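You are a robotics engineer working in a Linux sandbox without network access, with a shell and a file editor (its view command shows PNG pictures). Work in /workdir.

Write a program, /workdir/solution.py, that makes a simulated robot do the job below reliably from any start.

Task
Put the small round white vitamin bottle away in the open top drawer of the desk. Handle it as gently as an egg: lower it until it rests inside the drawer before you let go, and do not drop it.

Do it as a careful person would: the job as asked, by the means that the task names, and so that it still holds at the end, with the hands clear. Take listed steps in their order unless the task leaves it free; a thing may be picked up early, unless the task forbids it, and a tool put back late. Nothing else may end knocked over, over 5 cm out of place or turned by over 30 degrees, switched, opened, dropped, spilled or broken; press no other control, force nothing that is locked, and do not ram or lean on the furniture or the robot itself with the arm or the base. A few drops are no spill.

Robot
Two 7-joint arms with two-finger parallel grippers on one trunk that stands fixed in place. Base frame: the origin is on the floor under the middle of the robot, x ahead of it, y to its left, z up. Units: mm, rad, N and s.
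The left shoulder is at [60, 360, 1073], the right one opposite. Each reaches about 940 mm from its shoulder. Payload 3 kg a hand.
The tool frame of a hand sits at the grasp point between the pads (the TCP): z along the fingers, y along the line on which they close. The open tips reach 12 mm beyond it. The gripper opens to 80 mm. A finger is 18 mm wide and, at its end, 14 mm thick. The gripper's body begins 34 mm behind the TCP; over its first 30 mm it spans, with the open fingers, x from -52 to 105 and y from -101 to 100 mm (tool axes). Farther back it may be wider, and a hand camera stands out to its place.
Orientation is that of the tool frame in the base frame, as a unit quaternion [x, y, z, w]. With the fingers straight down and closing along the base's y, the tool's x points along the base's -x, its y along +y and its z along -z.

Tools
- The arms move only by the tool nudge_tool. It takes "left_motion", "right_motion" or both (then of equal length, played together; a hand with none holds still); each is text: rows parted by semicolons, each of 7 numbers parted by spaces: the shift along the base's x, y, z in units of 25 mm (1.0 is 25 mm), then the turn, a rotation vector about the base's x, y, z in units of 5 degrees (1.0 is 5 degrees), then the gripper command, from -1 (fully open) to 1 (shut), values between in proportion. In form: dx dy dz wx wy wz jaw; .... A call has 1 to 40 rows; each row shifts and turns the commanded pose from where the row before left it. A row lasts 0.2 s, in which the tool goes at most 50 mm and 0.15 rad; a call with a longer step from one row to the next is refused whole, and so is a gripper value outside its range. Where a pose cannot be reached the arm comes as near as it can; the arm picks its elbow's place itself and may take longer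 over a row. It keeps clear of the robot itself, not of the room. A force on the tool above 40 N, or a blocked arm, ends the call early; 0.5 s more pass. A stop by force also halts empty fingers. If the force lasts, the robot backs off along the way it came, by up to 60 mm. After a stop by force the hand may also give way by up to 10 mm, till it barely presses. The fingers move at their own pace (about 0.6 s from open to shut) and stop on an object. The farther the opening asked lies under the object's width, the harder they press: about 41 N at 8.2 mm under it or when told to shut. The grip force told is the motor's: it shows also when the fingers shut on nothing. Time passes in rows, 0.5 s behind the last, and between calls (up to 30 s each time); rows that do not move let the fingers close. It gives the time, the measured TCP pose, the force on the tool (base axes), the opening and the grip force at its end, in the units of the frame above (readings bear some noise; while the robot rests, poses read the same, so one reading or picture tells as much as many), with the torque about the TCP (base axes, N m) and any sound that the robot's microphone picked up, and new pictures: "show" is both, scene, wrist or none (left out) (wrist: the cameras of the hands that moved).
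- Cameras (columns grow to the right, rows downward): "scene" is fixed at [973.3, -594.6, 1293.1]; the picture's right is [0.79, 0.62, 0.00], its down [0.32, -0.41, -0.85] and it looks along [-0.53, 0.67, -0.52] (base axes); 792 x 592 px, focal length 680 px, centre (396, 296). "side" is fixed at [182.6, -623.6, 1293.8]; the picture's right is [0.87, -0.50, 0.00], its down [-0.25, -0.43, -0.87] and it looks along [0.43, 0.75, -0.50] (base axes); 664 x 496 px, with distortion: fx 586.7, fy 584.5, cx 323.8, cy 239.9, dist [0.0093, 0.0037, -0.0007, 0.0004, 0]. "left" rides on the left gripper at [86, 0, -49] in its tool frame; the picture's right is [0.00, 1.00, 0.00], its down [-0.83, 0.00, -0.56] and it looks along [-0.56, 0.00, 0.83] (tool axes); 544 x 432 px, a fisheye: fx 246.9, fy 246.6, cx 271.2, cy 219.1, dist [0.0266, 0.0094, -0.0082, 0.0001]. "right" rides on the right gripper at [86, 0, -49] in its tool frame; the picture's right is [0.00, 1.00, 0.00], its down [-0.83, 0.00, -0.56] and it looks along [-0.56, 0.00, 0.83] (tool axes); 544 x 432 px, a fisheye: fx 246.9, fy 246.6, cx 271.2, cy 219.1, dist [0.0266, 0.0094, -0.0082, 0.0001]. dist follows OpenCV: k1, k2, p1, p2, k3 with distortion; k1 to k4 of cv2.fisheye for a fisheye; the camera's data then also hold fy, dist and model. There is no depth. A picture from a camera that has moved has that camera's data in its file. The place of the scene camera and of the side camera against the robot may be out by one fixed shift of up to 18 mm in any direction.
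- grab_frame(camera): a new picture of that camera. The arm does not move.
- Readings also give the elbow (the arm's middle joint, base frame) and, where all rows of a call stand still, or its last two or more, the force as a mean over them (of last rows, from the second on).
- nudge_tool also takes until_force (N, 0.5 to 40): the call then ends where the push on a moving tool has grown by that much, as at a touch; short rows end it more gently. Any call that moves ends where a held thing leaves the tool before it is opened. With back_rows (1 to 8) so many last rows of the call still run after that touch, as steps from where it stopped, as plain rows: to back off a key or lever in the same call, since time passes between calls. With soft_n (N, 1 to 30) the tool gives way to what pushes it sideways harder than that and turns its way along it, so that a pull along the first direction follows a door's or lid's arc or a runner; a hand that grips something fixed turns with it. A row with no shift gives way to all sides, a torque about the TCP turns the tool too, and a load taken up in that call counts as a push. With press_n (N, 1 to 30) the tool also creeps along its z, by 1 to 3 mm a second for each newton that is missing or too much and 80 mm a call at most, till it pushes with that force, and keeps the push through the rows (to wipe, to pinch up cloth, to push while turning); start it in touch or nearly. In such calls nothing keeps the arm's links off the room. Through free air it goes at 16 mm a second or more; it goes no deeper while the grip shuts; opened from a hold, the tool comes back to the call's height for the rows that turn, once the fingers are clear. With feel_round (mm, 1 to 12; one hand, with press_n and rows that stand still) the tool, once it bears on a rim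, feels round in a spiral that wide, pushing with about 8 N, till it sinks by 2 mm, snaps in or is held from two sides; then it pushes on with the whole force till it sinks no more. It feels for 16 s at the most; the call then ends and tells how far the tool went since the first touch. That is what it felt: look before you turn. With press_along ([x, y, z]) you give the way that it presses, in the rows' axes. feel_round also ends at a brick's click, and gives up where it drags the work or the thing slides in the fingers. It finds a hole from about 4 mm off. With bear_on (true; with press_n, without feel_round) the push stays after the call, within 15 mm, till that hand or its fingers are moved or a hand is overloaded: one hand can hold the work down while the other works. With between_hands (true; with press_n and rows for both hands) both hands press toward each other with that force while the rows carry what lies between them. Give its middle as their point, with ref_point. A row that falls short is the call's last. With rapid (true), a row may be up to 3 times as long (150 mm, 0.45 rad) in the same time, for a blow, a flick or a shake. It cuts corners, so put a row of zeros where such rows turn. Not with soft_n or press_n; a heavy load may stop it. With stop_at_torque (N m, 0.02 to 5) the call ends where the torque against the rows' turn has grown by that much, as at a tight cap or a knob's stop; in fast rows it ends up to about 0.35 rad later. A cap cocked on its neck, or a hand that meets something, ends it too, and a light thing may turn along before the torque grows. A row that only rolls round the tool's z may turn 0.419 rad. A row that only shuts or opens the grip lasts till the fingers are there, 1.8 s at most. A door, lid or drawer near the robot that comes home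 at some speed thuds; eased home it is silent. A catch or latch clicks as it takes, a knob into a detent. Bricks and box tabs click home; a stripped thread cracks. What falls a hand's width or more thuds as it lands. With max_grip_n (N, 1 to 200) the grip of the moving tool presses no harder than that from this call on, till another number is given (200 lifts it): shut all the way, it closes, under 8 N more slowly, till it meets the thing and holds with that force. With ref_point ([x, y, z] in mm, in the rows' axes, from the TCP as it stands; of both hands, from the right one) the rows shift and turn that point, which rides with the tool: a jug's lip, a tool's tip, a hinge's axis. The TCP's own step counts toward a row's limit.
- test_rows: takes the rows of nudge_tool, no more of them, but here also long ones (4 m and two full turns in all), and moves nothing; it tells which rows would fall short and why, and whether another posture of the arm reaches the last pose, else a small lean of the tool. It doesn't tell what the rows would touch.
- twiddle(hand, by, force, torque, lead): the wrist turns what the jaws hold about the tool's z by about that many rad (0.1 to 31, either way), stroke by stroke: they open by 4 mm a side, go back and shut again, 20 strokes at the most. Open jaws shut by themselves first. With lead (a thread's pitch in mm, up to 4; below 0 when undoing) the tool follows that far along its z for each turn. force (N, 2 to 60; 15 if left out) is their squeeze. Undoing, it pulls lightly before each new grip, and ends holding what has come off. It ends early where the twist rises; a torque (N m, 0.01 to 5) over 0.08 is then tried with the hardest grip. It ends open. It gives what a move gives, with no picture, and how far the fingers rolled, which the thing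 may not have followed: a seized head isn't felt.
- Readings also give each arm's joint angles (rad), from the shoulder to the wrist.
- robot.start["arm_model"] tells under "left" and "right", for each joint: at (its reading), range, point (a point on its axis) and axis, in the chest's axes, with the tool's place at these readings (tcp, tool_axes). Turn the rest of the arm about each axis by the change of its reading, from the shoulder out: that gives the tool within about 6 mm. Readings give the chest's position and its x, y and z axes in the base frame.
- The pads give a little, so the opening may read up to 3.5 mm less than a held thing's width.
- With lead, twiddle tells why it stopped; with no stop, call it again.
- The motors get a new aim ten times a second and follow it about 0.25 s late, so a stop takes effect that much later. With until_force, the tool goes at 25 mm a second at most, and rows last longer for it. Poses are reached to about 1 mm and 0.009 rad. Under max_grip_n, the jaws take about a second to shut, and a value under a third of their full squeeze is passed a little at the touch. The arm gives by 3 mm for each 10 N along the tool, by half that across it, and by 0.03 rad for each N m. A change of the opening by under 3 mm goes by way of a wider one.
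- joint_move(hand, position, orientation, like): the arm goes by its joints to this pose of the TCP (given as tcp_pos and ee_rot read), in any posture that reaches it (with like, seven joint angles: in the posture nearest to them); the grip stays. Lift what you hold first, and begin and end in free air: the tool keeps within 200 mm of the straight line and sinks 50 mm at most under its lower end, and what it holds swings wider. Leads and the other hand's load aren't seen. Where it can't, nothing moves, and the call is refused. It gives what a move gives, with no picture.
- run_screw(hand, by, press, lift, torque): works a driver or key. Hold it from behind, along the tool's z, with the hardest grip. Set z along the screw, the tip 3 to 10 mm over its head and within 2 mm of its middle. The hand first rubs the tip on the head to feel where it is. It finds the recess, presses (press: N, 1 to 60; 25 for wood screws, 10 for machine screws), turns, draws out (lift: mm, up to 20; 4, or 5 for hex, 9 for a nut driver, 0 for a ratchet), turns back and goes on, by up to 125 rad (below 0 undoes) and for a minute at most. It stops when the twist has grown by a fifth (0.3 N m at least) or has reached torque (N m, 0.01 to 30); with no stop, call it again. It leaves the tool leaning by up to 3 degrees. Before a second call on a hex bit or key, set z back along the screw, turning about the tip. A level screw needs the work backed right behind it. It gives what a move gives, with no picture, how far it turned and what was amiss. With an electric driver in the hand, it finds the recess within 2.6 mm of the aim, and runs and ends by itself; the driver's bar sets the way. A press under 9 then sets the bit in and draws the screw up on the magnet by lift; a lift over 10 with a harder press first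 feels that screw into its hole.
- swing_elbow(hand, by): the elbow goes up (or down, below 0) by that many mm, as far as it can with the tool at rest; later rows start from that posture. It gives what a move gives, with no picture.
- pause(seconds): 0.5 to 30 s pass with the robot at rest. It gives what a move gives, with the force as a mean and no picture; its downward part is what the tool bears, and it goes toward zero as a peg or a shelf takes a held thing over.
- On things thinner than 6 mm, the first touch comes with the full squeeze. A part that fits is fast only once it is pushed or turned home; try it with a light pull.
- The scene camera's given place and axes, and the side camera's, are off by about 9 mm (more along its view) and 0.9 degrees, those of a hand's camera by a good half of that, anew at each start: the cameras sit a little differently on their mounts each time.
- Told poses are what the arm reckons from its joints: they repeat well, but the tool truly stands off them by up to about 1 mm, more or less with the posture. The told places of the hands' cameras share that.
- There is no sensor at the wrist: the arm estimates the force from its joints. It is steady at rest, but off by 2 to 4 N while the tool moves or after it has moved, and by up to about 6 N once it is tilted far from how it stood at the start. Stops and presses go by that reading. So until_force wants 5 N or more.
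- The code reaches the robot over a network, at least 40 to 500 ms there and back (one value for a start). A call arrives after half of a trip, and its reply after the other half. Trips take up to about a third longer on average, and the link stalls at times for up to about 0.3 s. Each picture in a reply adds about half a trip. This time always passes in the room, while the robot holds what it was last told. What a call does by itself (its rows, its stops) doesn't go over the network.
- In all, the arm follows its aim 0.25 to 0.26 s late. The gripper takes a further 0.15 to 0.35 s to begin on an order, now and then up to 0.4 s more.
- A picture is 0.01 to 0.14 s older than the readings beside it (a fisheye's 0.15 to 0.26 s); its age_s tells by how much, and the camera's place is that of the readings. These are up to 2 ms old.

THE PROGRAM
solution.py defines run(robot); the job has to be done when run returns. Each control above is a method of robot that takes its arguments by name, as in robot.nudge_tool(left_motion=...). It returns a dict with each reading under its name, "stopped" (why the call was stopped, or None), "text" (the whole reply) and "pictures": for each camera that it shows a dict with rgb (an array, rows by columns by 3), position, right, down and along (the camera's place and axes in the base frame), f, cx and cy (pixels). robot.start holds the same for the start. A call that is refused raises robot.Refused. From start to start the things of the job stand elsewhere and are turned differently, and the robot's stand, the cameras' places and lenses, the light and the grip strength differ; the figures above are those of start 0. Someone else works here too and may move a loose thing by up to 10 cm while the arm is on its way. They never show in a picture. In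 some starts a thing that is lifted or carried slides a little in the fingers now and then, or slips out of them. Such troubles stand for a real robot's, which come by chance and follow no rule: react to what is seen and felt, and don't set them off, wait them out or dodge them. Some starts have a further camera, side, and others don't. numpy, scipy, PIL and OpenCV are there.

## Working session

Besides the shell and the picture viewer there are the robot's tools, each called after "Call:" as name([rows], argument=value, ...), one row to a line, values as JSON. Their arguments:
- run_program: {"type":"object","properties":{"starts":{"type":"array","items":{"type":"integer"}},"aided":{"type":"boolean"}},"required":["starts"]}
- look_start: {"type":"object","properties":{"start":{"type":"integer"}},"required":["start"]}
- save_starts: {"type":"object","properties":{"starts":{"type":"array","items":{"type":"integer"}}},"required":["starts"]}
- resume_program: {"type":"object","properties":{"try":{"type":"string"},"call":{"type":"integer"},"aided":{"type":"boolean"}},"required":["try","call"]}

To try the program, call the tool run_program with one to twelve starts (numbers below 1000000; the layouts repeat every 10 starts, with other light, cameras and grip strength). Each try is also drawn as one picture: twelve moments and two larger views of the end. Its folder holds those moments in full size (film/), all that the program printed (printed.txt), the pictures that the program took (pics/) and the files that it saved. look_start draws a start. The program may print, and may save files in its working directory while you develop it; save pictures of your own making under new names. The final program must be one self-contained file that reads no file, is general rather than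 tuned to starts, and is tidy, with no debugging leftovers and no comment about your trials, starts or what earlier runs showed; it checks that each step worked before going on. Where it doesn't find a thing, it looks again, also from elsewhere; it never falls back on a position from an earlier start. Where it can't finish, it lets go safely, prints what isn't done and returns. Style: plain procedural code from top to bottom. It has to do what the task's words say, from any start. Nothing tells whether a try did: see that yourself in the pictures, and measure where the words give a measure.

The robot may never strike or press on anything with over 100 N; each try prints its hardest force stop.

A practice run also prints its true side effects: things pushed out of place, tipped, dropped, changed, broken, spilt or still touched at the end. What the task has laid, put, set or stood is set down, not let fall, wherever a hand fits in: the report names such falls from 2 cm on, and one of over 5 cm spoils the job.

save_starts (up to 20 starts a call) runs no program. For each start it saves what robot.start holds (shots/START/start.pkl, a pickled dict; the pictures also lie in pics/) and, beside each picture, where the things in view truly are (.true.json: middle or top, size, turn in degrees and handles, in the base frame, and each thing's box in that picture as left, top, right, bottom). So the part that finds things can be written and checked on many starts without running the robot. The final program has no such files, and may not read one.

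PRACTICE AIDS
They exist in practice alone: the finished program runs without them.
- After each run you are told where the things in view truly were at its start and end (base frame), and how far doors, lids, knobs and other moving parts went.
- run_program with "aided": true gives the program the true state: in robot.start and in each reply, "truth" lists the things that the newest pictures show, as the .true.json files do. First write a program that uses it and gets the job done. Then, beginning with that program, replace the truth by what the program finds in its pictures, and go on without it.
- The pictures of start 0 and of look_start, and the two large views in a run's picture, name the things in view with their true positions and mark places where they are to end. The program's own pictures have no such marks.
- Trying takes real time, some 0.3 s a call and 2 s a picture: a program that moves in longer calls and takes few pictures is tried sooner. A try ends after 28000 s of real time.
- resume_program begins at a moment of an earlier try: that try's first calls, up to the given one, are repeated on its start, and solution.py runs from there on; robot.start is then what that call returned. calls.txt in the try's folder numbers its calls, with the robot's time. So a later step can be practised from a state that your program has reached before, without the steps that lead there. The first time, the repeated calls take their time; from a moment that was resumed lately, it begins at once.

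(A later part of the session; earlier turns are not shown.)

```bash
cd /workdir && cat parts/d_drawer.py parts/e_room.py parts/f_move.py
```

```text
# ---------------------------------------------------------------- the drawer
# A drawer is five numbers: its origin, its yaw, and how far the desk's edge lies behind the origin.

def from_drawer(drawer, u, v, z):
    """Base-frame points of drawer-frame coordinates."""
    u, v, z = (np.asarray(a, float)[..., None] for a in (u, v, z))
    return drawer[..., :3] + u * heading(drawer[..., 3]) + v * heading(drawer[..., 3] + 90) + z * UP


def to_drawer(drawer, points):
    """Drawer-frame u, v and z of base-frame points."""
    offset = points - drawer[..., :3]
    return ((offset * heading(drawer[..., 3])).sum(-1), (offset * heading(drawer[..., 3] + 90)).sum(-1),
            offset[..., 2])


def drawer_edges(eye, drawers, count):
    """Points and outward normals of the edges at which the drawer and the desk stand out from the room."""
    drawers = drawers[:, None]
    eye_u, eye_v, _ = to_drawer(drawers, eye)
    depth, spread = drawers[..., 4], np.linspace(0, 1, count)
    front, left = -heading(drawers[..., 3]), heading(drawers[..., 3] + 90)
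    edges = [(-PANEL_THICK, (2 * spread - 1) * (OUTER_HALF - 8),
              np.where(eye_u < -PANEL_THICK, WALL_FOOT, PANEL_TOP), front)]
    for side in (-1, 1):
        edges.append((15 + 0.6 * depth * spread, side * OUTER_HALF,
                      np.where(side * eye_v > OUTER_HALF, WALL_FOOT, WALL_TOP), side * left))
        edges.append((depth, side * (170 + 150 * spread),
                      DESK_OVER_FLOOR - DESK_THICK * (eye_u < depth), front))
    points = [from_drawer(drawers, u, v, z) for u, v, z, _ in edges]
    normals = [np.broadcast_to(edge[3], line.shape) for edge, line in zip(edges, points)]
    return np.stack(points, 1), np.stack(normals, 1)


def drawer_contrast(view, drawers, margin, count=14):
    """For each drawer and edge, how much more like wood it is just inside the edge than just outside."""
    points, normals = drawer_edges(view["eye"], drawers, count)
    margin = np.maximum(margin, 1.2 * np.linalg.norm(points - view["eye"], axis=-1, keepdims=True) / view["f"])
    step = sample(view, "wood", points - margin * normals) - sample(view, "wood", points + margin * normals)
    return np.tanh(np.nan_to_num(step) / 0.3).mean(-1)


def fit_drawer(view, drawer, free_depth):
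    """The drawer near a guess, and how well it fits the view."""
    for margin in (12, 5, 0):
        size = max(margin, 2.0)
        drawer = climb(lambda drawers: drawer_contrast(view, drawers, margin).sum(1),
                       drawer, [size, size, 0, size / 3, size * free_depth], 2 if margin else 4)
    return drawer, drawer_contrast(view, drawer[None], 4).mean()


def search_drawer(view):
    """The open drawer that fits a hand camera's picture best, and how well it does."""
    soft = dict(view, wood=cv2.GaussianBlur(view["wood"], (0, 0), 2.5))
    drawers = np.array([(x, y, DESK_HEIGHT - DESK_OVER_FLOOR, yaw, depth)
                        for x in range(200, 850, 20) for y in range(-600, 600, 20)
                        for yaw in range(-90, 91, 9) for depth in (220,)], float)
    contrast = drawer_contrast(soft, drawers, 14, count=3)
    score = contrast[:, [0, 1, 3]].sum(1) + 0.4 * contrast[:, [2, 4]].sum(1)
    found = []
    for _ in range(5):
        guess = drawers[np.argmax(score)].copy()
        score[np.linalg.norm((drawers - guess) * [1, 1, 0, 3, 0], axis=1) < 45] = -9
        depths = np.array([[*guess[:4], depth] for depth in range(120, 360, 10)])
        guess = depths[np.argmax(drawer_contrast(soft, depths, 14).sum(1))]
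        found.append(fit_drawer(view, guess, True))
    return max(found, key=lambda f: f[1])


# ---------------------------------------------------------------- free room

def log_colours(view, points):
    return np.log(cv2.GaussianBlur(resample(view, points).astype(np.float32), (0, 0), 1.2) + 8)


def desk_clutter(views, drawer, foot):
    """Points of the desk that show as bare wood in no view, with weights: the dark mat counts little."""
    u, v = np.meshgrid(drawer[4] + np.arange(10, 600, 5.0), np.arange(-700, 750, 5.0), indexing="ij")
    points = from_drawer(drawer, u, v, DESK_OVER_FLOOR)
    colours = np.array([log_colours(view, points) for view in views])
    rim = colours[:, :3].reshape(-1, 3)
    warmth = rim[:, 0] - rim[:, 2]
    wood = np.median(rim[warmth >= 0.6 * np.percentile(warmth, 98)], axis=0)
    covered = np.linalg.norm(np.diff(colours - wood) * [2, 1], axis=-1).min(0) > 0.28
    covered = cv2.morphologyEx(covered.astype(np.uint8), cv2.MORPH_OPEN, np.ones((2, 2), np.uint8)) > 0
    for view in views:
        shadow = foot + np.linspace(0, 1, 6)[:, None] * (foot - view["eye"]) * [1, 1, 0] * 0.45
        covered &= np.linalg.norm((points[..., None, :] - shadow)[..., :2], axis=-1).min(-1) > BODY_R + 8
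    dark = colours[..., 0].max(0) < wood[0] - 0.5
    return points[covered], np.where(dark, 0.05, 1.0)[covered]


def free_spot(view, drawer):
    """The middle of the widest bare place on the drawer's floor that the hand can get at, and its radius."""
    cell = 0.5
    u, v = np.meshgrid(np.arange(WALL_THICK, drawer[4] - 40, cell), np.arange(-50, 50, cell), indexing="ij")
    colours = log_colours(view, from_drawer(drawer, u, v, 5))
    yellow = cv2.GaussianBlur(colours[..., 1] - colours[..., 2], (0, 0), 1.5)
    room = cell * distance_transform_edt(yellow > np.percentile(yellow, 60) - 0.2)
    room = cv2.GaussianBlur(room.astype(np.float32), (0, 0), 2)
    allowed = (u > HAND_FRONT + 20) & (u < max(drawer[4] - HAND_BACK - 6, HAND_FRONT + 22)) & (abs(v) <= 9)
    best = np.unravel_index(np.argmax(np.where(allowed, np.minimum(room, 35) - 0.03 * abs(v), -1)), u.shape)
    trace(picture=np.hstack([np.exp(colours)[..., ::-1] * 1.5, np.dstack([room * 8] * 3)]), mark=best)
    return from_drawer(drawer, u[best], v[best], 0), room[best]


# ---------------------------------------------------------------- planning
# A hand's attitude is a yaw, the heading from its camera to its fingers, and a lean: above zero,
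# the wrist leans toward the camera's side. The bottle is set down with the lean it was taken with.

def azimuth(hand, point):
    return np.degrees(np.arctan2(point[1] - SHOULDER[hand][1], point[0] - SHOULDER[hand][0]))


def wound(hand, point, yaw):
    """The same heading, counted within the turn that the wrist's last joint has."""
    middle = azimuth(hand, point) + ROLL_MIDDLE[hand]
    return middle + (yaw - middle + 180) % 360 - 180


def stretch(hand, point, yaw, lean):
    """How far the wrist is from the shoulder."""
    along = np.sin(np.radians(lean)) * heading(yaw) - np.cos(np.radians(lean)) * UP
    flange = point - WRIST_BACK * along - SHOULDER[hand]
    return np.hypot(flange @ along, np.linalg.norm(np.cross(flange, along)) - WRIST_OFFSET)


def strain(hand, point, yaw, lean):
    """A cost that is zero well within the arm's reach and infinite beyond it."""
    reach = stretch(hand, point, yaw, lean)
    if reach > MAX_STRETCH or abs(wound(hand, point, yaw) - azimuth(hand, point) - ROLL_MIDDLE[hand]) > ROLL_RANGE:
        return np.inf
    return 0.4 * max(reach - MAX_STRETCH + 20, 0)


def within_reach(hand, point, yaw, lean):
    """The point, drawn toward the shoulder as far as the arm needs."""
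    for _ in range(6):
        point = point - max(stretch(hand, point, yaw, lean) - MAX_STRETCH - 7, 0) * heading(azimuth(hand, point))
    return point


def drawer_yaw(hand, drawer, lean):
    """The cost of reaching into the drawer with that lean, and the yaw that does it best."""
    point = from_drawer(drawer, drawer[4] - HAND_BACK - 20, 0, GRIP_HEIGHT)
    return min((strain(hand, point, drawer[3] + 180 + off, lean) + 0.2 * abs(off), drawer[3] + 180 + off)
               for off in range(-24, 25, 3))


def crowding(clutter, foot, yaw):
    """A cost for the things that stand under the hand's body."""
    points, weights = clutter
    ahead, left = (points - foot) @ heading(yaw), (points - foot) @ heading(yaw + 90)
    return 0.25 * weights[(ahead > -HAND_BACK - 15) & (ahead < HAND_FRONT + 15) & (abs(left) < HAND_HALF + 10)].sum()


def plan_grip(foot, drawer, clutter):
    """Hand, yaw and lean for taking the bottle, and whether that grip gets it into the drawer; or None."""
    point, options = foot + GRIP_HEIGHT * UP, []
    for hand in SHOULDER:
        entry = {lean: drawer_yaw(hand, drawer, lean)[0] for lean in DRAWER_LEANS}
        for off in range(-180, 180, 10):
            yaw = azimuth(hand, point) + off
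            cost = crowding(clutter, foot, yaw) + 0.02 * abs(off)
            for lean in DRAWER_LEANS:
                options.append((cost + strain(hand, point, yaw, lean) + entry[lean] - lean, hand, yaw, lean, True))
            for lean in range(0, 41, 5):
                options.append((cost + strain(hand, point, yaw, lean) + 50 + lean, hand, yaw, lean, False))
    best = min(options)
    return best[1:] if np.isfinite(best[0]) else None


def plan_stopover(hand, lean, foot, drawer, clutter):
    """A bare place on the desk where this hand can stand the bottle for a grip that fits the drawer."""
    entries = [(taker, tilt, drawer_yaw(taker, drawer, tilt)[0]) for taker in SHOULDER for tilt in DRAWER_LEANS]
    best, best_cost = None, np.inf
    for back, v in itertools.product(range(42, 130, 10), range(-400, 500, 15)):
        spot = from_drawer(drawer, drawer[4] + back, v, DESK_OVER_FLOOR)
        if (np.linalg.norm(clutter[0] - spot, axis=1) < BODY_R + 15).any():
            continue
        point = spot + GRIP_HEIGHT * UP
        cost = min(entry - tilt + strain(taker, point + 5 * heading(azimuth(taker, point)),
                                         azimuth(taker, point) + 4 * ROLL_MIDDLE[taker] * (tilt < 0), tilt)
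                   for taker, tilt, entry in entries)
        cost += strain(hand, point, azimuth(hand, point), lean) + 0.01 * np.linalg.norm(spot - foot)
        cost += 0.12 * max(70 - back, 0)
        if cost < best_cost:
            best, best_cost = spot, cost
    return best


# ---------------------------------------------------------------- moving
# "job" holds the robot, its last reply, and for each hand its jaws, attitude, views and camera mount.

def tcp(job, hand):
    return np.array(job["now"][hand + "_tcp_pos"], float)


def orientation(yaw, lean):
    return Rotation.from_euler("ZY", [yaw, -lean], degrees=True) * FINGERS_DOWN


def play(job, hand, rows, **options):
    """Run rows of six numbers with the hand's jaws as set. False if the call was stopped or refused."""
    jaw = 1 - job["opening"][hand] / 40
    text = [" ".join(f"{value:.4f}" for value in (*row, jaw)) for row in rows]
    for first in range(0, len(text), 40):
        try:
            job["now"] = job["robot"].nudge_tool(**{hand + "_motion": ";".join(text[first:first + 40])}, **options)
        except job["robot"].Refused as refusal:
            print("A move was refused:", refusal)
            return False
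        trace(hand, reply=job["now"], options=options)
        if job["now"]["stopped"]:
            return False
    return True


def move(job, hand, target, attitude=None, step=30.0, **options):
    """Take the tool to a point and an attitude, as straight as its reach allows. True if it got there."""
    job["attitude"][hand] = yaw, lean = attitude or job["attitude"][hand]
    start, turned = tcp(job, hand), Rotation.from_quat(job["now"][hand + "_ee_rot"])
    across, along = turned.apply([[0, 1, 0], [0, 0, 1]])
    start_yaw = wound(hand, start, np.degrees(np.arctan2(-across[0], across[1])))
    start_lean = np.degrees(np.arcsin(along @ heading(start_yaw)))
    swing = np.array([wound(hand, target, yaw) - start_yaw, lean - start_lean])
    count = int(max(np.linalg.norm(target - start) / step, np.linalg.norm(swing) / min(6, step / 3))) + 1
    rows, place = [], start
    for part in np.arange(1, count + 1) / count:
        row_yaw, row_lean = [start_yaw, start_lean] + part * swing
        last_place, place = place, within_reach(hand, start + part * (target - start), row_yaw, row_lean)
        last_turned, turned = turned, orientation(row_yaw, row_lean)
        rows.append([*(place - last_place) / 25, *np.degrees((turned * last_turned.inv()).as_rotvec()) / 5])
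    if not play(job, hand, rows + [[0] * 6] * 2, **options):
        return False
    askew = np.degrees((Rotation.from_quat(job["now"][hand + "_ee_rot"]) * turned.inv()).magnitude())
    trace("  off", tcp(job, hand) - place, askew)
    return np.linalg.norm(tcp(job, hand) - target) < 4 and askew < 2


def rise(job, hand, height):
    """Go straight up to a height, if the tool is lower."""
    here = tcp(job, hand)
    if here[2] < height - 5:
        move(job, hand, np.array([here[0], here[1], height]), step=20)


def travel(job, hand, target, attitude):
    """Take the empty hand high over the desk, elbow up: a twisted arm would meet its joints' ends later."""
    rise(job, hand, TRAVEL_HEIGHT)
    target = within_reach(hand, target, *attitude)
    toward, mirror = azimuth(hand, target), np.sign(ROLL_MIDDLE[hand])
    base, roll = mirror * np.radians([toward, toward - wound(hand, target, attitude[0])])
    try:
        job["now"] = job["robot"].joint_move(hand=hand, position=target.tolist(),
                                             orientation=orientation(*attitude).as_quat().tolist(),
                                             like=[base, 0, 0, 2, 0, 1.3, roll])
        trace(hand, reply=job["now"])
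    except job["robot"].Refused as refusal:
        print("A move by the joints was refused, so the tool goes straight:", refusal)
    job["opening"][hand] = OPEN_WIDE
    return move(job, hand, target, attitude)


def park(job, hand):
    place = SHOULDER[hand] * [0, 1.2, 1] + [400, 0, 25]
    if np.linalg.norm(tcp(job, hand) - place) > 20:
        travel(job, hand, place, (0, 0))


def set_jaws(job, hand, opening):
    """Open or close the fingers and wait till they stand or hold with the gentle grip."""
    job["opening"][hand] = opening
    for _ in range(6):
        play(job, hand, [[0] * 6] * 3, max_grip_n=GRIP_FORCE)
        if abs(job["now"][hand + "_grip_width"] - opening) < 1.5:
            break
        if opening == 0 and job["now"][hand + "_finger_force"] > 0.7 * GRIP_FORCE:
            break


def holds_lid(job, hand):
    return job["opening"][hand] == 0 and abs(job["now"][hand + "_grip_width"] - 2 * LID_R + 1) < 3.5


def look(job, hand):
    """A new view from the hand's camera."""
    reply = job["robot"].grab_frame(camera=hand)
    trace(hand, truth=reply, job=job)
    view = make_view(reply["pictures"][hand])
    view["eye"], view["axes"] = mounted(view, job["mount"][hand])
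    return view
```

```bash
cd /workdir && cat parts/g_job.py; cat build.py sub.py rep.py tracer.py
```

```text
# ---------------------------------------------------------------- finding things

def look_round(job):
    """Views from both hands at further places, one after another."""
    for hand, inward in (("right", 1), ("left", -1)):
        park(job, OTHER[hand])
        for x, y, yaw, lean in ((450, 200, 0, 10), (550, 380, 30, 15), (480, -50, -30, 15)):
            place = np.array([x, SHOULDER[hand][1] + inward * y, TRAVEL_HEIGHT + 130])
            travel(job, hand, place, (inward * yaw, lean))
            yield look(job, hand)


def find_drawer(job):
    drawer, score = max((search_drawer(views[0]) for views in job["views"].values()), key=lambda f: f[1])
    further = look_round(job)
    while score < DRAWER_FITS:
        view = next(further, None)
        if view is None:
            return None
        drawer, score = search_drawer(view)
    trace("drawer", drawer, score)
    return drawer


def find_bottle(job, views):
    foot = best_bottle(views)
    further = look_round(job)
    while foot is None:
        view = next(further, None)
        if view is None:
            return None
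        foot = best_bottle([view])
    return foot


def set_mount(job, hand, mount):
    job["mount"][hand] = mount
    for view in job["views"][hand]:
        view["eye"], view["axes"] = mounted(view, mount)


def survey(job, hand, foot):
    """Look at the desk round the bottle; at first from three sides, which also calibrates the camera."""
    toward, views = azimuth(hand, foot), job["views"][hand]
    poses = [(70, 270, 45, -8), (70, 230, -45, 0), (40, 220, 0, 25)] if len(views) < 4 else [(60, 240, 0, 10)]
    fresh = []
    for back, height, turn, lean in poses:
        travel(job, hand, foot - back * heading(toward) + height * UP, (toward + turn, lean))
        fresh.append(look(job, hand))
    if len(views) < 4:
        views += fresh
        set_mount(job, hand, calibrate(views))
        seen = locate(fresh, foot)
        if seen is not None:
            level, score = fit_bottle(fresh, seen, free_height=True)
            trace("level", level, score)
            if score > BOTTLE_FITS and abs(level[2] - DESK_HEIGHT) < 9:
                shift = views[0]["axes"] @ UP * (DESK_HEIGHT - level[2])
                set_mount(job, hand, job["mount"][hand] + [*shift, 0, 0, 0])
        drawer, score = fit_drawer(views[0], job["drawer"], True)
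        trace("mount", hand, job["mount"][hand], "drawer", drawer, score)
        if score > 0.7 and abs(drawer[4] - job["drawer"][4]) < 15:
            job["drawer"] = drawer
    return fresh


def locate(views, guess):
    """The bottle's foot by the last view and those earlier ones in which it stood there too; or None."""
    foot, score = search_bottle(views[-1], np.array([guess[0], guess[1], DESK_HEIGHT]), 144)[0]
    trace("seen", foot, score)
    if score < BOTTLE_FITS:
        return None
    fits = [fit_bottle([view], foot, margins=(6, 3)) for view in views]
    agreeing = [view for view, (place, fit) in zip(views, fits)
                if fit > BOTTLE_FITS and np.linalg.norm(place - foot) < 7]
    foot, score = fit_bottle(agreeing or views[-1:], foot)
    trace("located", len(agreeing), foot, score, "free", fit_bottle(agreeing or views[-1:], foot, True)[0])
    return foot


# ---------------------------------------------------------------- handling the bottle

def take(job, hand, foot, attitude, views):
    """Grip the lid. Gives the bottle's foot as last seen (None if lost from view) and whether it is held."""
    yaw = attitude[0]
    travel(job, hand, np.array([foot[0], foot[1], TRAVEL_HEIGHT]), attitude)
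    arrived = move(job, hand, foot + (GRIP_HEIGHT + HOVER) * UP, step=5, until_force=BUMP_FORCE)
    planned, foot = foot, locate(views + [look(job, hand)], foot)
    if not arrived or foot is None or np.linalg.norm(foot - planned) > 12:
        return foot, False
    if not move(job, hand, foot + GRIP_HEIGHT * UP, step=5, until_force=BUMP_FORCE):
        return foot, False
    seen, score = best_hold(look(job, hand), tcp(job, hand), yaw, np.array([0, 0, GRIP_HEIGHT, 0]), (9, 9, 0, 0))
    trace("between", seen, score)
    if score < BOTTLE_SHOWS or np.abs(seen[:2]).max() > 5:
        return foot, False
    set_jaws(job, hand, OPEN_NARROW - 4)
    set_jaws(job, hand, 0)
    if not holds_lid(job, hand):
        set_jaws(job, hand, OPEN_WIDE)
        return foot, False
    view, here = look(job, hand), tcp(job, hand)
    job["held_at"] = np.array([(foot - here) @ heading(yaw), here[2] - foot[2]])
    seen, _ = best_hold(view, here, yaw, np.array([0, 0, job["held_at"][1], 0]), (4, 4, 0, 0))
    job["first_hold"], score = best_hold(view, here, yaw, seen, (0, 0, 3, 3))
    job["hold"], job["first_depth"] = job["first_hold"], job["held_at"][1]
    trace("hold", job["held_at"], job["hold"], score)
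    return foot, True


def measure_hold(job, hand, view):
    """Note how far ahead of the tool and how far below it the foot is, in case the bottle slid or swung."""
    here, yaw = tcp(job, hand), job["attitude"][hand][0]
    hold, score = best_hold(view, here, yaw, job["first_hold"] + [0, 0, 5, 0], (0, 0, 9, 14))
    if score > BOTTLE_SHOWS:
        slid = hold[2] - job["first_hold"][2]
        depth = job["first_depth"] + (slid if abs(slid) > 2 else 0)
        sight = hang(here, yaw, hold)[0] - view["eye"]
        foot = view["eye"] + sight * (here[2] - depth - view["eye"][2]) / sight[2]
        job["hold"], job["held_at"] = hold, np.array([(foot - here) @ heading(yaw), depth])
    trace("in hand", hold - job["first_hold"], score, job["held_at"])


def sticks_to_pad(job, hand):
    """Whether the lid has gone along with one of the opened fingers."""
    view, here, yaw = look(job, hand), tcp(job, hand), job["attitude"][hand][0]
    gap = job["now"][hand + "_grip_width"] / 2 - LID_R
    fits = [best_hold(view, here, yaw, job["hold"] + [0, side * gap, 0, 0], (0, 1, 3, 3))[1] for side in (0, -1, 1)]
    trace("pads", np.array(fits))
    return max(fits[1:]) > fits[0]


def carry(job, hand, foot, yaw=None, step=14.0, **options):
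    """Bring the held bottle's foot to a point. True if it got there and is still held."""
    last_yaw, lean = job["attitude"][hand]
    yaw = last_yaw if yaw is None else yaw
    target = foot - job["held_at"][0] * heading(yaw) + job["held_at"][1] * UP
    return move(job, hand, target, (yaw, lean), step=step, **options) and holds_lid(job, hand)


def carry_along(job, hand, feet, yaw):
    """Carry the bottle by way of points, passing each as near as the arm can. True if nothing happened."""
    for foot in feet:
        carry(job, hand, foot, yaw)
        if job["now"]["stopped"] or not holds_lid(job, hand):
            return False
    return True


def lower(job, hand, spot):
    """Lower the bottle slowly till it is felt to rest. True if that is on the surface at the spot."""
    if not carry(job, hand, spot + 16 * UP, step=5, until_force=BUMP_FORCE):
        return False
    carry(job, hand, spot - 7 * UP, step=0.7, until_force=TOUCH_FORCE)
    above = tcp(job, hand)[2] - job["held_at"][1] - spot[2]
    trace("touch", bool(job["now"]["stopped"]), above)
    return bool(job["now"]["stopped"]) and holds_lid(job, hand) and above < 3


def let_go(job, hand):
    """Open the fingers round the resting bottle and rise. True if it came free of them."""
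    for _ in range(4):
        set_jaws(job, hand, OPEN_NARROW)
        if not sticks_to_pad(job, hand):
            move(job, hand, tcp(job, hand) + HOVER * UP, step=5)
            return True
        trace("SNAG")
        move(job, hand, tcp(job, hand) - max(job["held_at"][1] - GRIP_HEIGHT + 1, 1) * UP, step=0.7, until_force=10)
        set_jaws(job, hand, 0)
        measure_hold(job, hand, look(job, hand))
    return False


def stand_on_desk(job, hand, spot, yaw):
    """Carry the bottle low over the desk and stand it on a spot."""
    for _ in range(3):
        if carry_along(job, hand, [spot + CARRY * UP], yaw):
            measure_hold(job, hand, look(job, hand))
            if lower(job, hand, spot):
                return let_go(job, hand)
        if not holds_lid(job, hand):
            break
    return False


def stand_in_drawer(job, hand):
    """Carry the bottle along the desk and over the drawer, and stand it on a bare place of its floor."""
    drawer = job["drawer"]
    yaw = drawer_yaw(hand, drawer, job["attitude"][hand][1])[1]
    side = np.clip(to_drawer(drawer, tcp(job, hand))[1], -30, 30)
    way = from_drawer(drawer, [drawer[4] + 35, LOOK_FROM], [side, 0], DESK_OVER_FLOOR + CARRY)
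    if not carry_along(job, hand, way, yaw):
        return False
    for offset in (0, 0, -2, 2, -4, 4):
        carry(job, hand, from_drawer(drawer, LOOK_FROM, 0, PANEL_TOP), step=5, until_force=BUMP_FORCE)
        if job["now"]["stopped"] or not holds_lid(job, hand):
            break
        view = look(job, hand)
        measure_hold(job, hand, view)
        fitted, score = fit_drawer(view, drawer, False)
        trace("drawer", fitted, score)
        if score > DRAWER_SHOWS:
            drawer = job["drawer"] = fitted
        spot, room = free_spot(view, drawer)
        trace("spot", spot, room, to_drawer(drawer, spot))
        spot = spot + offset * heading(drawer[3])
        if carry(job, hand, spot + PANEL_TOP * UP, step=8) and lower(job, hand, spot):
            return let_go(job, hand)
        if not holds_lid(job, hand):
            break
        carry(job, hand, spot + PANEL_TOP * UP, step=8)
    if holds_lid(job, hand):
        rise(job, hand, DESK_HEIGHT + CARRY + job["held_at"][1])
        carry_along(job, hand, way[:1], yaw)
    return False


def stands_in_drawer(job, hand):
    """Look into the drawer from above for the standing bottle."""
    drawer = job["drawer"]
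    rise(job, hand, drawer[2] + DESK_OVER_FLOOR + 90)
    foot, score = search_bottle(look(job, hand), from_drawer(drawer, drawer[4] / 2, 0, 0), 99)[0]
    u, v, _ = to_drawer(drawer, foot)
    trace("final", foot, score, u, v)
    return score > 0.5 and 0 < u < drawer[4] and abs(v) < INNER_HALF


# ---------------------------------------------------------------- the job

def put_away(job):
    """Do the job. Gives None when it is done, else what is amiss."""
    job["drawer"] = find_drawer(job)
    if job["drawer"] is None:
        return "the open drawer was not found"
    views = [make_view(picture) for picture in job["robot"].start["pictures"].values()]
    clutter, foot = (np.zeros((0, 3)), np.zeros(0)), None
    for _ in range(12):
        if foot is None:
            foot, views = find_bottle(job, views), []
        if foot is None:
            return "no standing bottle was found on the desk"
        plan = plan_grip(foot, job["drawer"], clutter)
        trace("plan", foot, plan)
        if plan is None:
            return "the bottle is out of reach"
        hand = plan[0]
        park(job, OTHER[hand])
        fresh = survey(job, hand, foot)
        foot = locate(fresh, foot)
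        if foot is None:
            views = fresh[-1:]
            continue
        clutter = desk_clutter(job["views"][hand] + fresh[-1:], job["drawer"], foot)
        plan = plan_grip(foot, job["drawer"], clutter)
        trace("plan", foot, plan)
        if plan is None or plan[0] != hand:
            continue
        _, yaw, lean, direct = plan
        stopover = None if direct else plan_stopover(hand, lean, foot, job["drawer"], clutter)
        if not direct and stopover is None:
            return "there is no free place on the desk from which the bottle gets into the drawer"
        foot, held = take(job, hand, foot, (yaw, lean), fresh)
        if not held:
            continue
        if carry(job, hand, foot + CARRY * UP, step=5):
            if direct:
                stand_in_drawer(job, hand)
            elif stand_on_desk(job, hand, stopover, azimuth(hand, stopover)):
                foot = stopover
        if holds_lid(job, hand) and not stand_on_desk(job, hand, foot, yaw) and holds_lid(job, hand):
            return "the bottle is still held"
        if to_drawer(job["drawer"], tcp(job, hand))[0] < job["drawer"][4] and stands_in_drawer(job, hand):
            rise(job, hand, TRAVEL_HEIGHT)
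            return None
        trace("again")
    return "the bottle could not be taken"


def run(robot):
    hands = list(SHOULDER)
    job = {"robot": robot, "now": robot.start,
           "opening": {hand: OPEN_WIDE for hand in hands},
           "attitude": {hand: (0, 0) for hand in hands},
           "mount": {hand: np.zeros(6) for hand in hands},
           "views": {hand: [make_view(robot.start["pictures"][hand])] for hand in hands}}
    amiss = put_away(job)
    print(f"Not done: {amiss}." if amiss else "The bottle stands in the drawer.")
import glob,sys
src=''.join(open(f).read() for f in sorted(glob.glob('/workdir/parts/*.py')))
if sys.argv[1:]==['final']:
    src=''.join(l for l in src.splitlines(True) if not l.strip().startswith('trace('))
else:
    src+=open('/workdir/tracer.py').read()
compile(src,'solution.py','exec')
open('/workdir/solution.py','w').write(src)
print(len(src.splitlines()),'lines')
def sub(f,a,b):
    f='/workdir/parts/'+f
    s=open(f).read(); assert s.count(a)==1,(f,a,s.count(a)); open(f,'w').write(s.replace(a,b))
import sys,glob,re
for d in sorted(glob.glob(f'/workdir/runs/{sys.argv[1]}_*')):
    try: L=open(d+'/trace.txt').read().splitlines()
    except Exception: print(d,'no trace'); continue
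    o=[];Q=[]
    for l in L:
        w=l.split()
        if l.startswith('plan'): 
            m=re.search(r"\('(\w)\w+', (-?\d+)\S* (-?\d+), (\w)",l); t='P:'+','.join(m.groups()) if m else l
            if not o or not o[-1].startswith('P:'): o.append(t)
            else: o[-1]=t
        elif l.startswith('level'): o.append('lv'+re.findall(r'[\d.]+',l)[2])
        elif l.startswith('spot'): o.append('room%.1f u%.1f v%.0f'%tuple(float(x) for x in re.search(r'\] (\S+) \((\S+), (\S+),',l).groups()))
        elif l.startswith('touch'): o.append('T'+w[2]+('' if w[1]=='True' else '!'))
        elif l.startswith('in hand'):
            x=[float(v) for v in re.findall(r'-?[\d.]+',l)]
            if x[4]<.55 or abs(x[3])>3 or abs(x[2])>2: o.append('hold%s'%x)
        elif l.startswith('between'): o.append('btw'+w[-1])
        elif l.startswith('hold'): o.append('grip')
        elif l.startswith('final'): o.append('fin'+w[-3])
        elif l.startswith('  off'):
            x=[float(v) for v in re.findall(r'-?[\d.]+',l)]
            if max(map(abs,x[:3]))>2.2 or x[3]>1.5: o.append('off%s'%x)
        elif l.startswith('    '):
            r=l[l.index(' q ')+1:].split(None,2); Q.append([float(x) for x in r[1].split(',')])
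            if len(r)>2 and 'changed by as much' not in r[2]: o.append('<'+w[1]+' '+r[2][:160]+'>')
        elif w[0] not in('drawer','seen','located','mount','TRUE'): o.append(l[:80])
    print(d.split('/')[-1],' '.join(o),'| j3 %.1f j7 %.1f'%(max(abs(q[2]) for q in Q),min(q[6] for q in Q)))


import sys
_T = {'n': 0}
def trace(*a, reply=None, options=None, picture=None, mark=None, truth=None, job=None):
    np.set_printoptions(precision=2, suppress=True, linewidth=200, legacy='1.25')
    if picture is not None:
        im = np.clip(picture, 0, 255).astype(np.uint8).copy()
        cv2.circle(im, (int(mark[1]), int(mark[0])), 50, (0, 255, 0), 1)
        _T['n'] += 1
        cv2.imwrite('gap%d.png' % _T['n'], im)
        return
    if truth is not None:
        T = {t['name']: t for t in truth.get('truth') or []}
        if 'vitamin bottle' not in T or 'lid' not in T: return
        h = a[0]; b = np.array(T['vitamin bottle']['centre']); ax = unit(np.array(T['lid']['centre']) - b); yaw = job['attitude'][h][0]
        f = b - 48 * ax - tcp(job, h)
        a = ('TRUE', b, 'rel', np.array([f @ heading(yaw), f @ heading(yaw + 90), -f[2], np.degrees(np.arcsin(ax @ heading(yaw)))]), T['vitamin bottle'].get('tilt'))
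    if reply is not None:
        h = a[0]
        extra = [l for l in reply['text'].split('\n') if 'sound' in l or 'reach' in l or ':' not in l]
        a = ('   ', h[0], reply['time_s'], reply[h + '_tcp_pos'], 'F', reply.get(h + '_mean force', reply[h + '_force']), 'w', reply[h + '_grip_width'], reply[h + '_finger_force'], 'q', ','.join('%.1f' % q for q in reply[h + '_joint angles']), (reply['stopped'] or '')[:110], extra or '')
    with open('trace.txt', 'a') as f:
        print(*[round(x, 2) if isinstance(x, float) else x for x in a], file=f)
```

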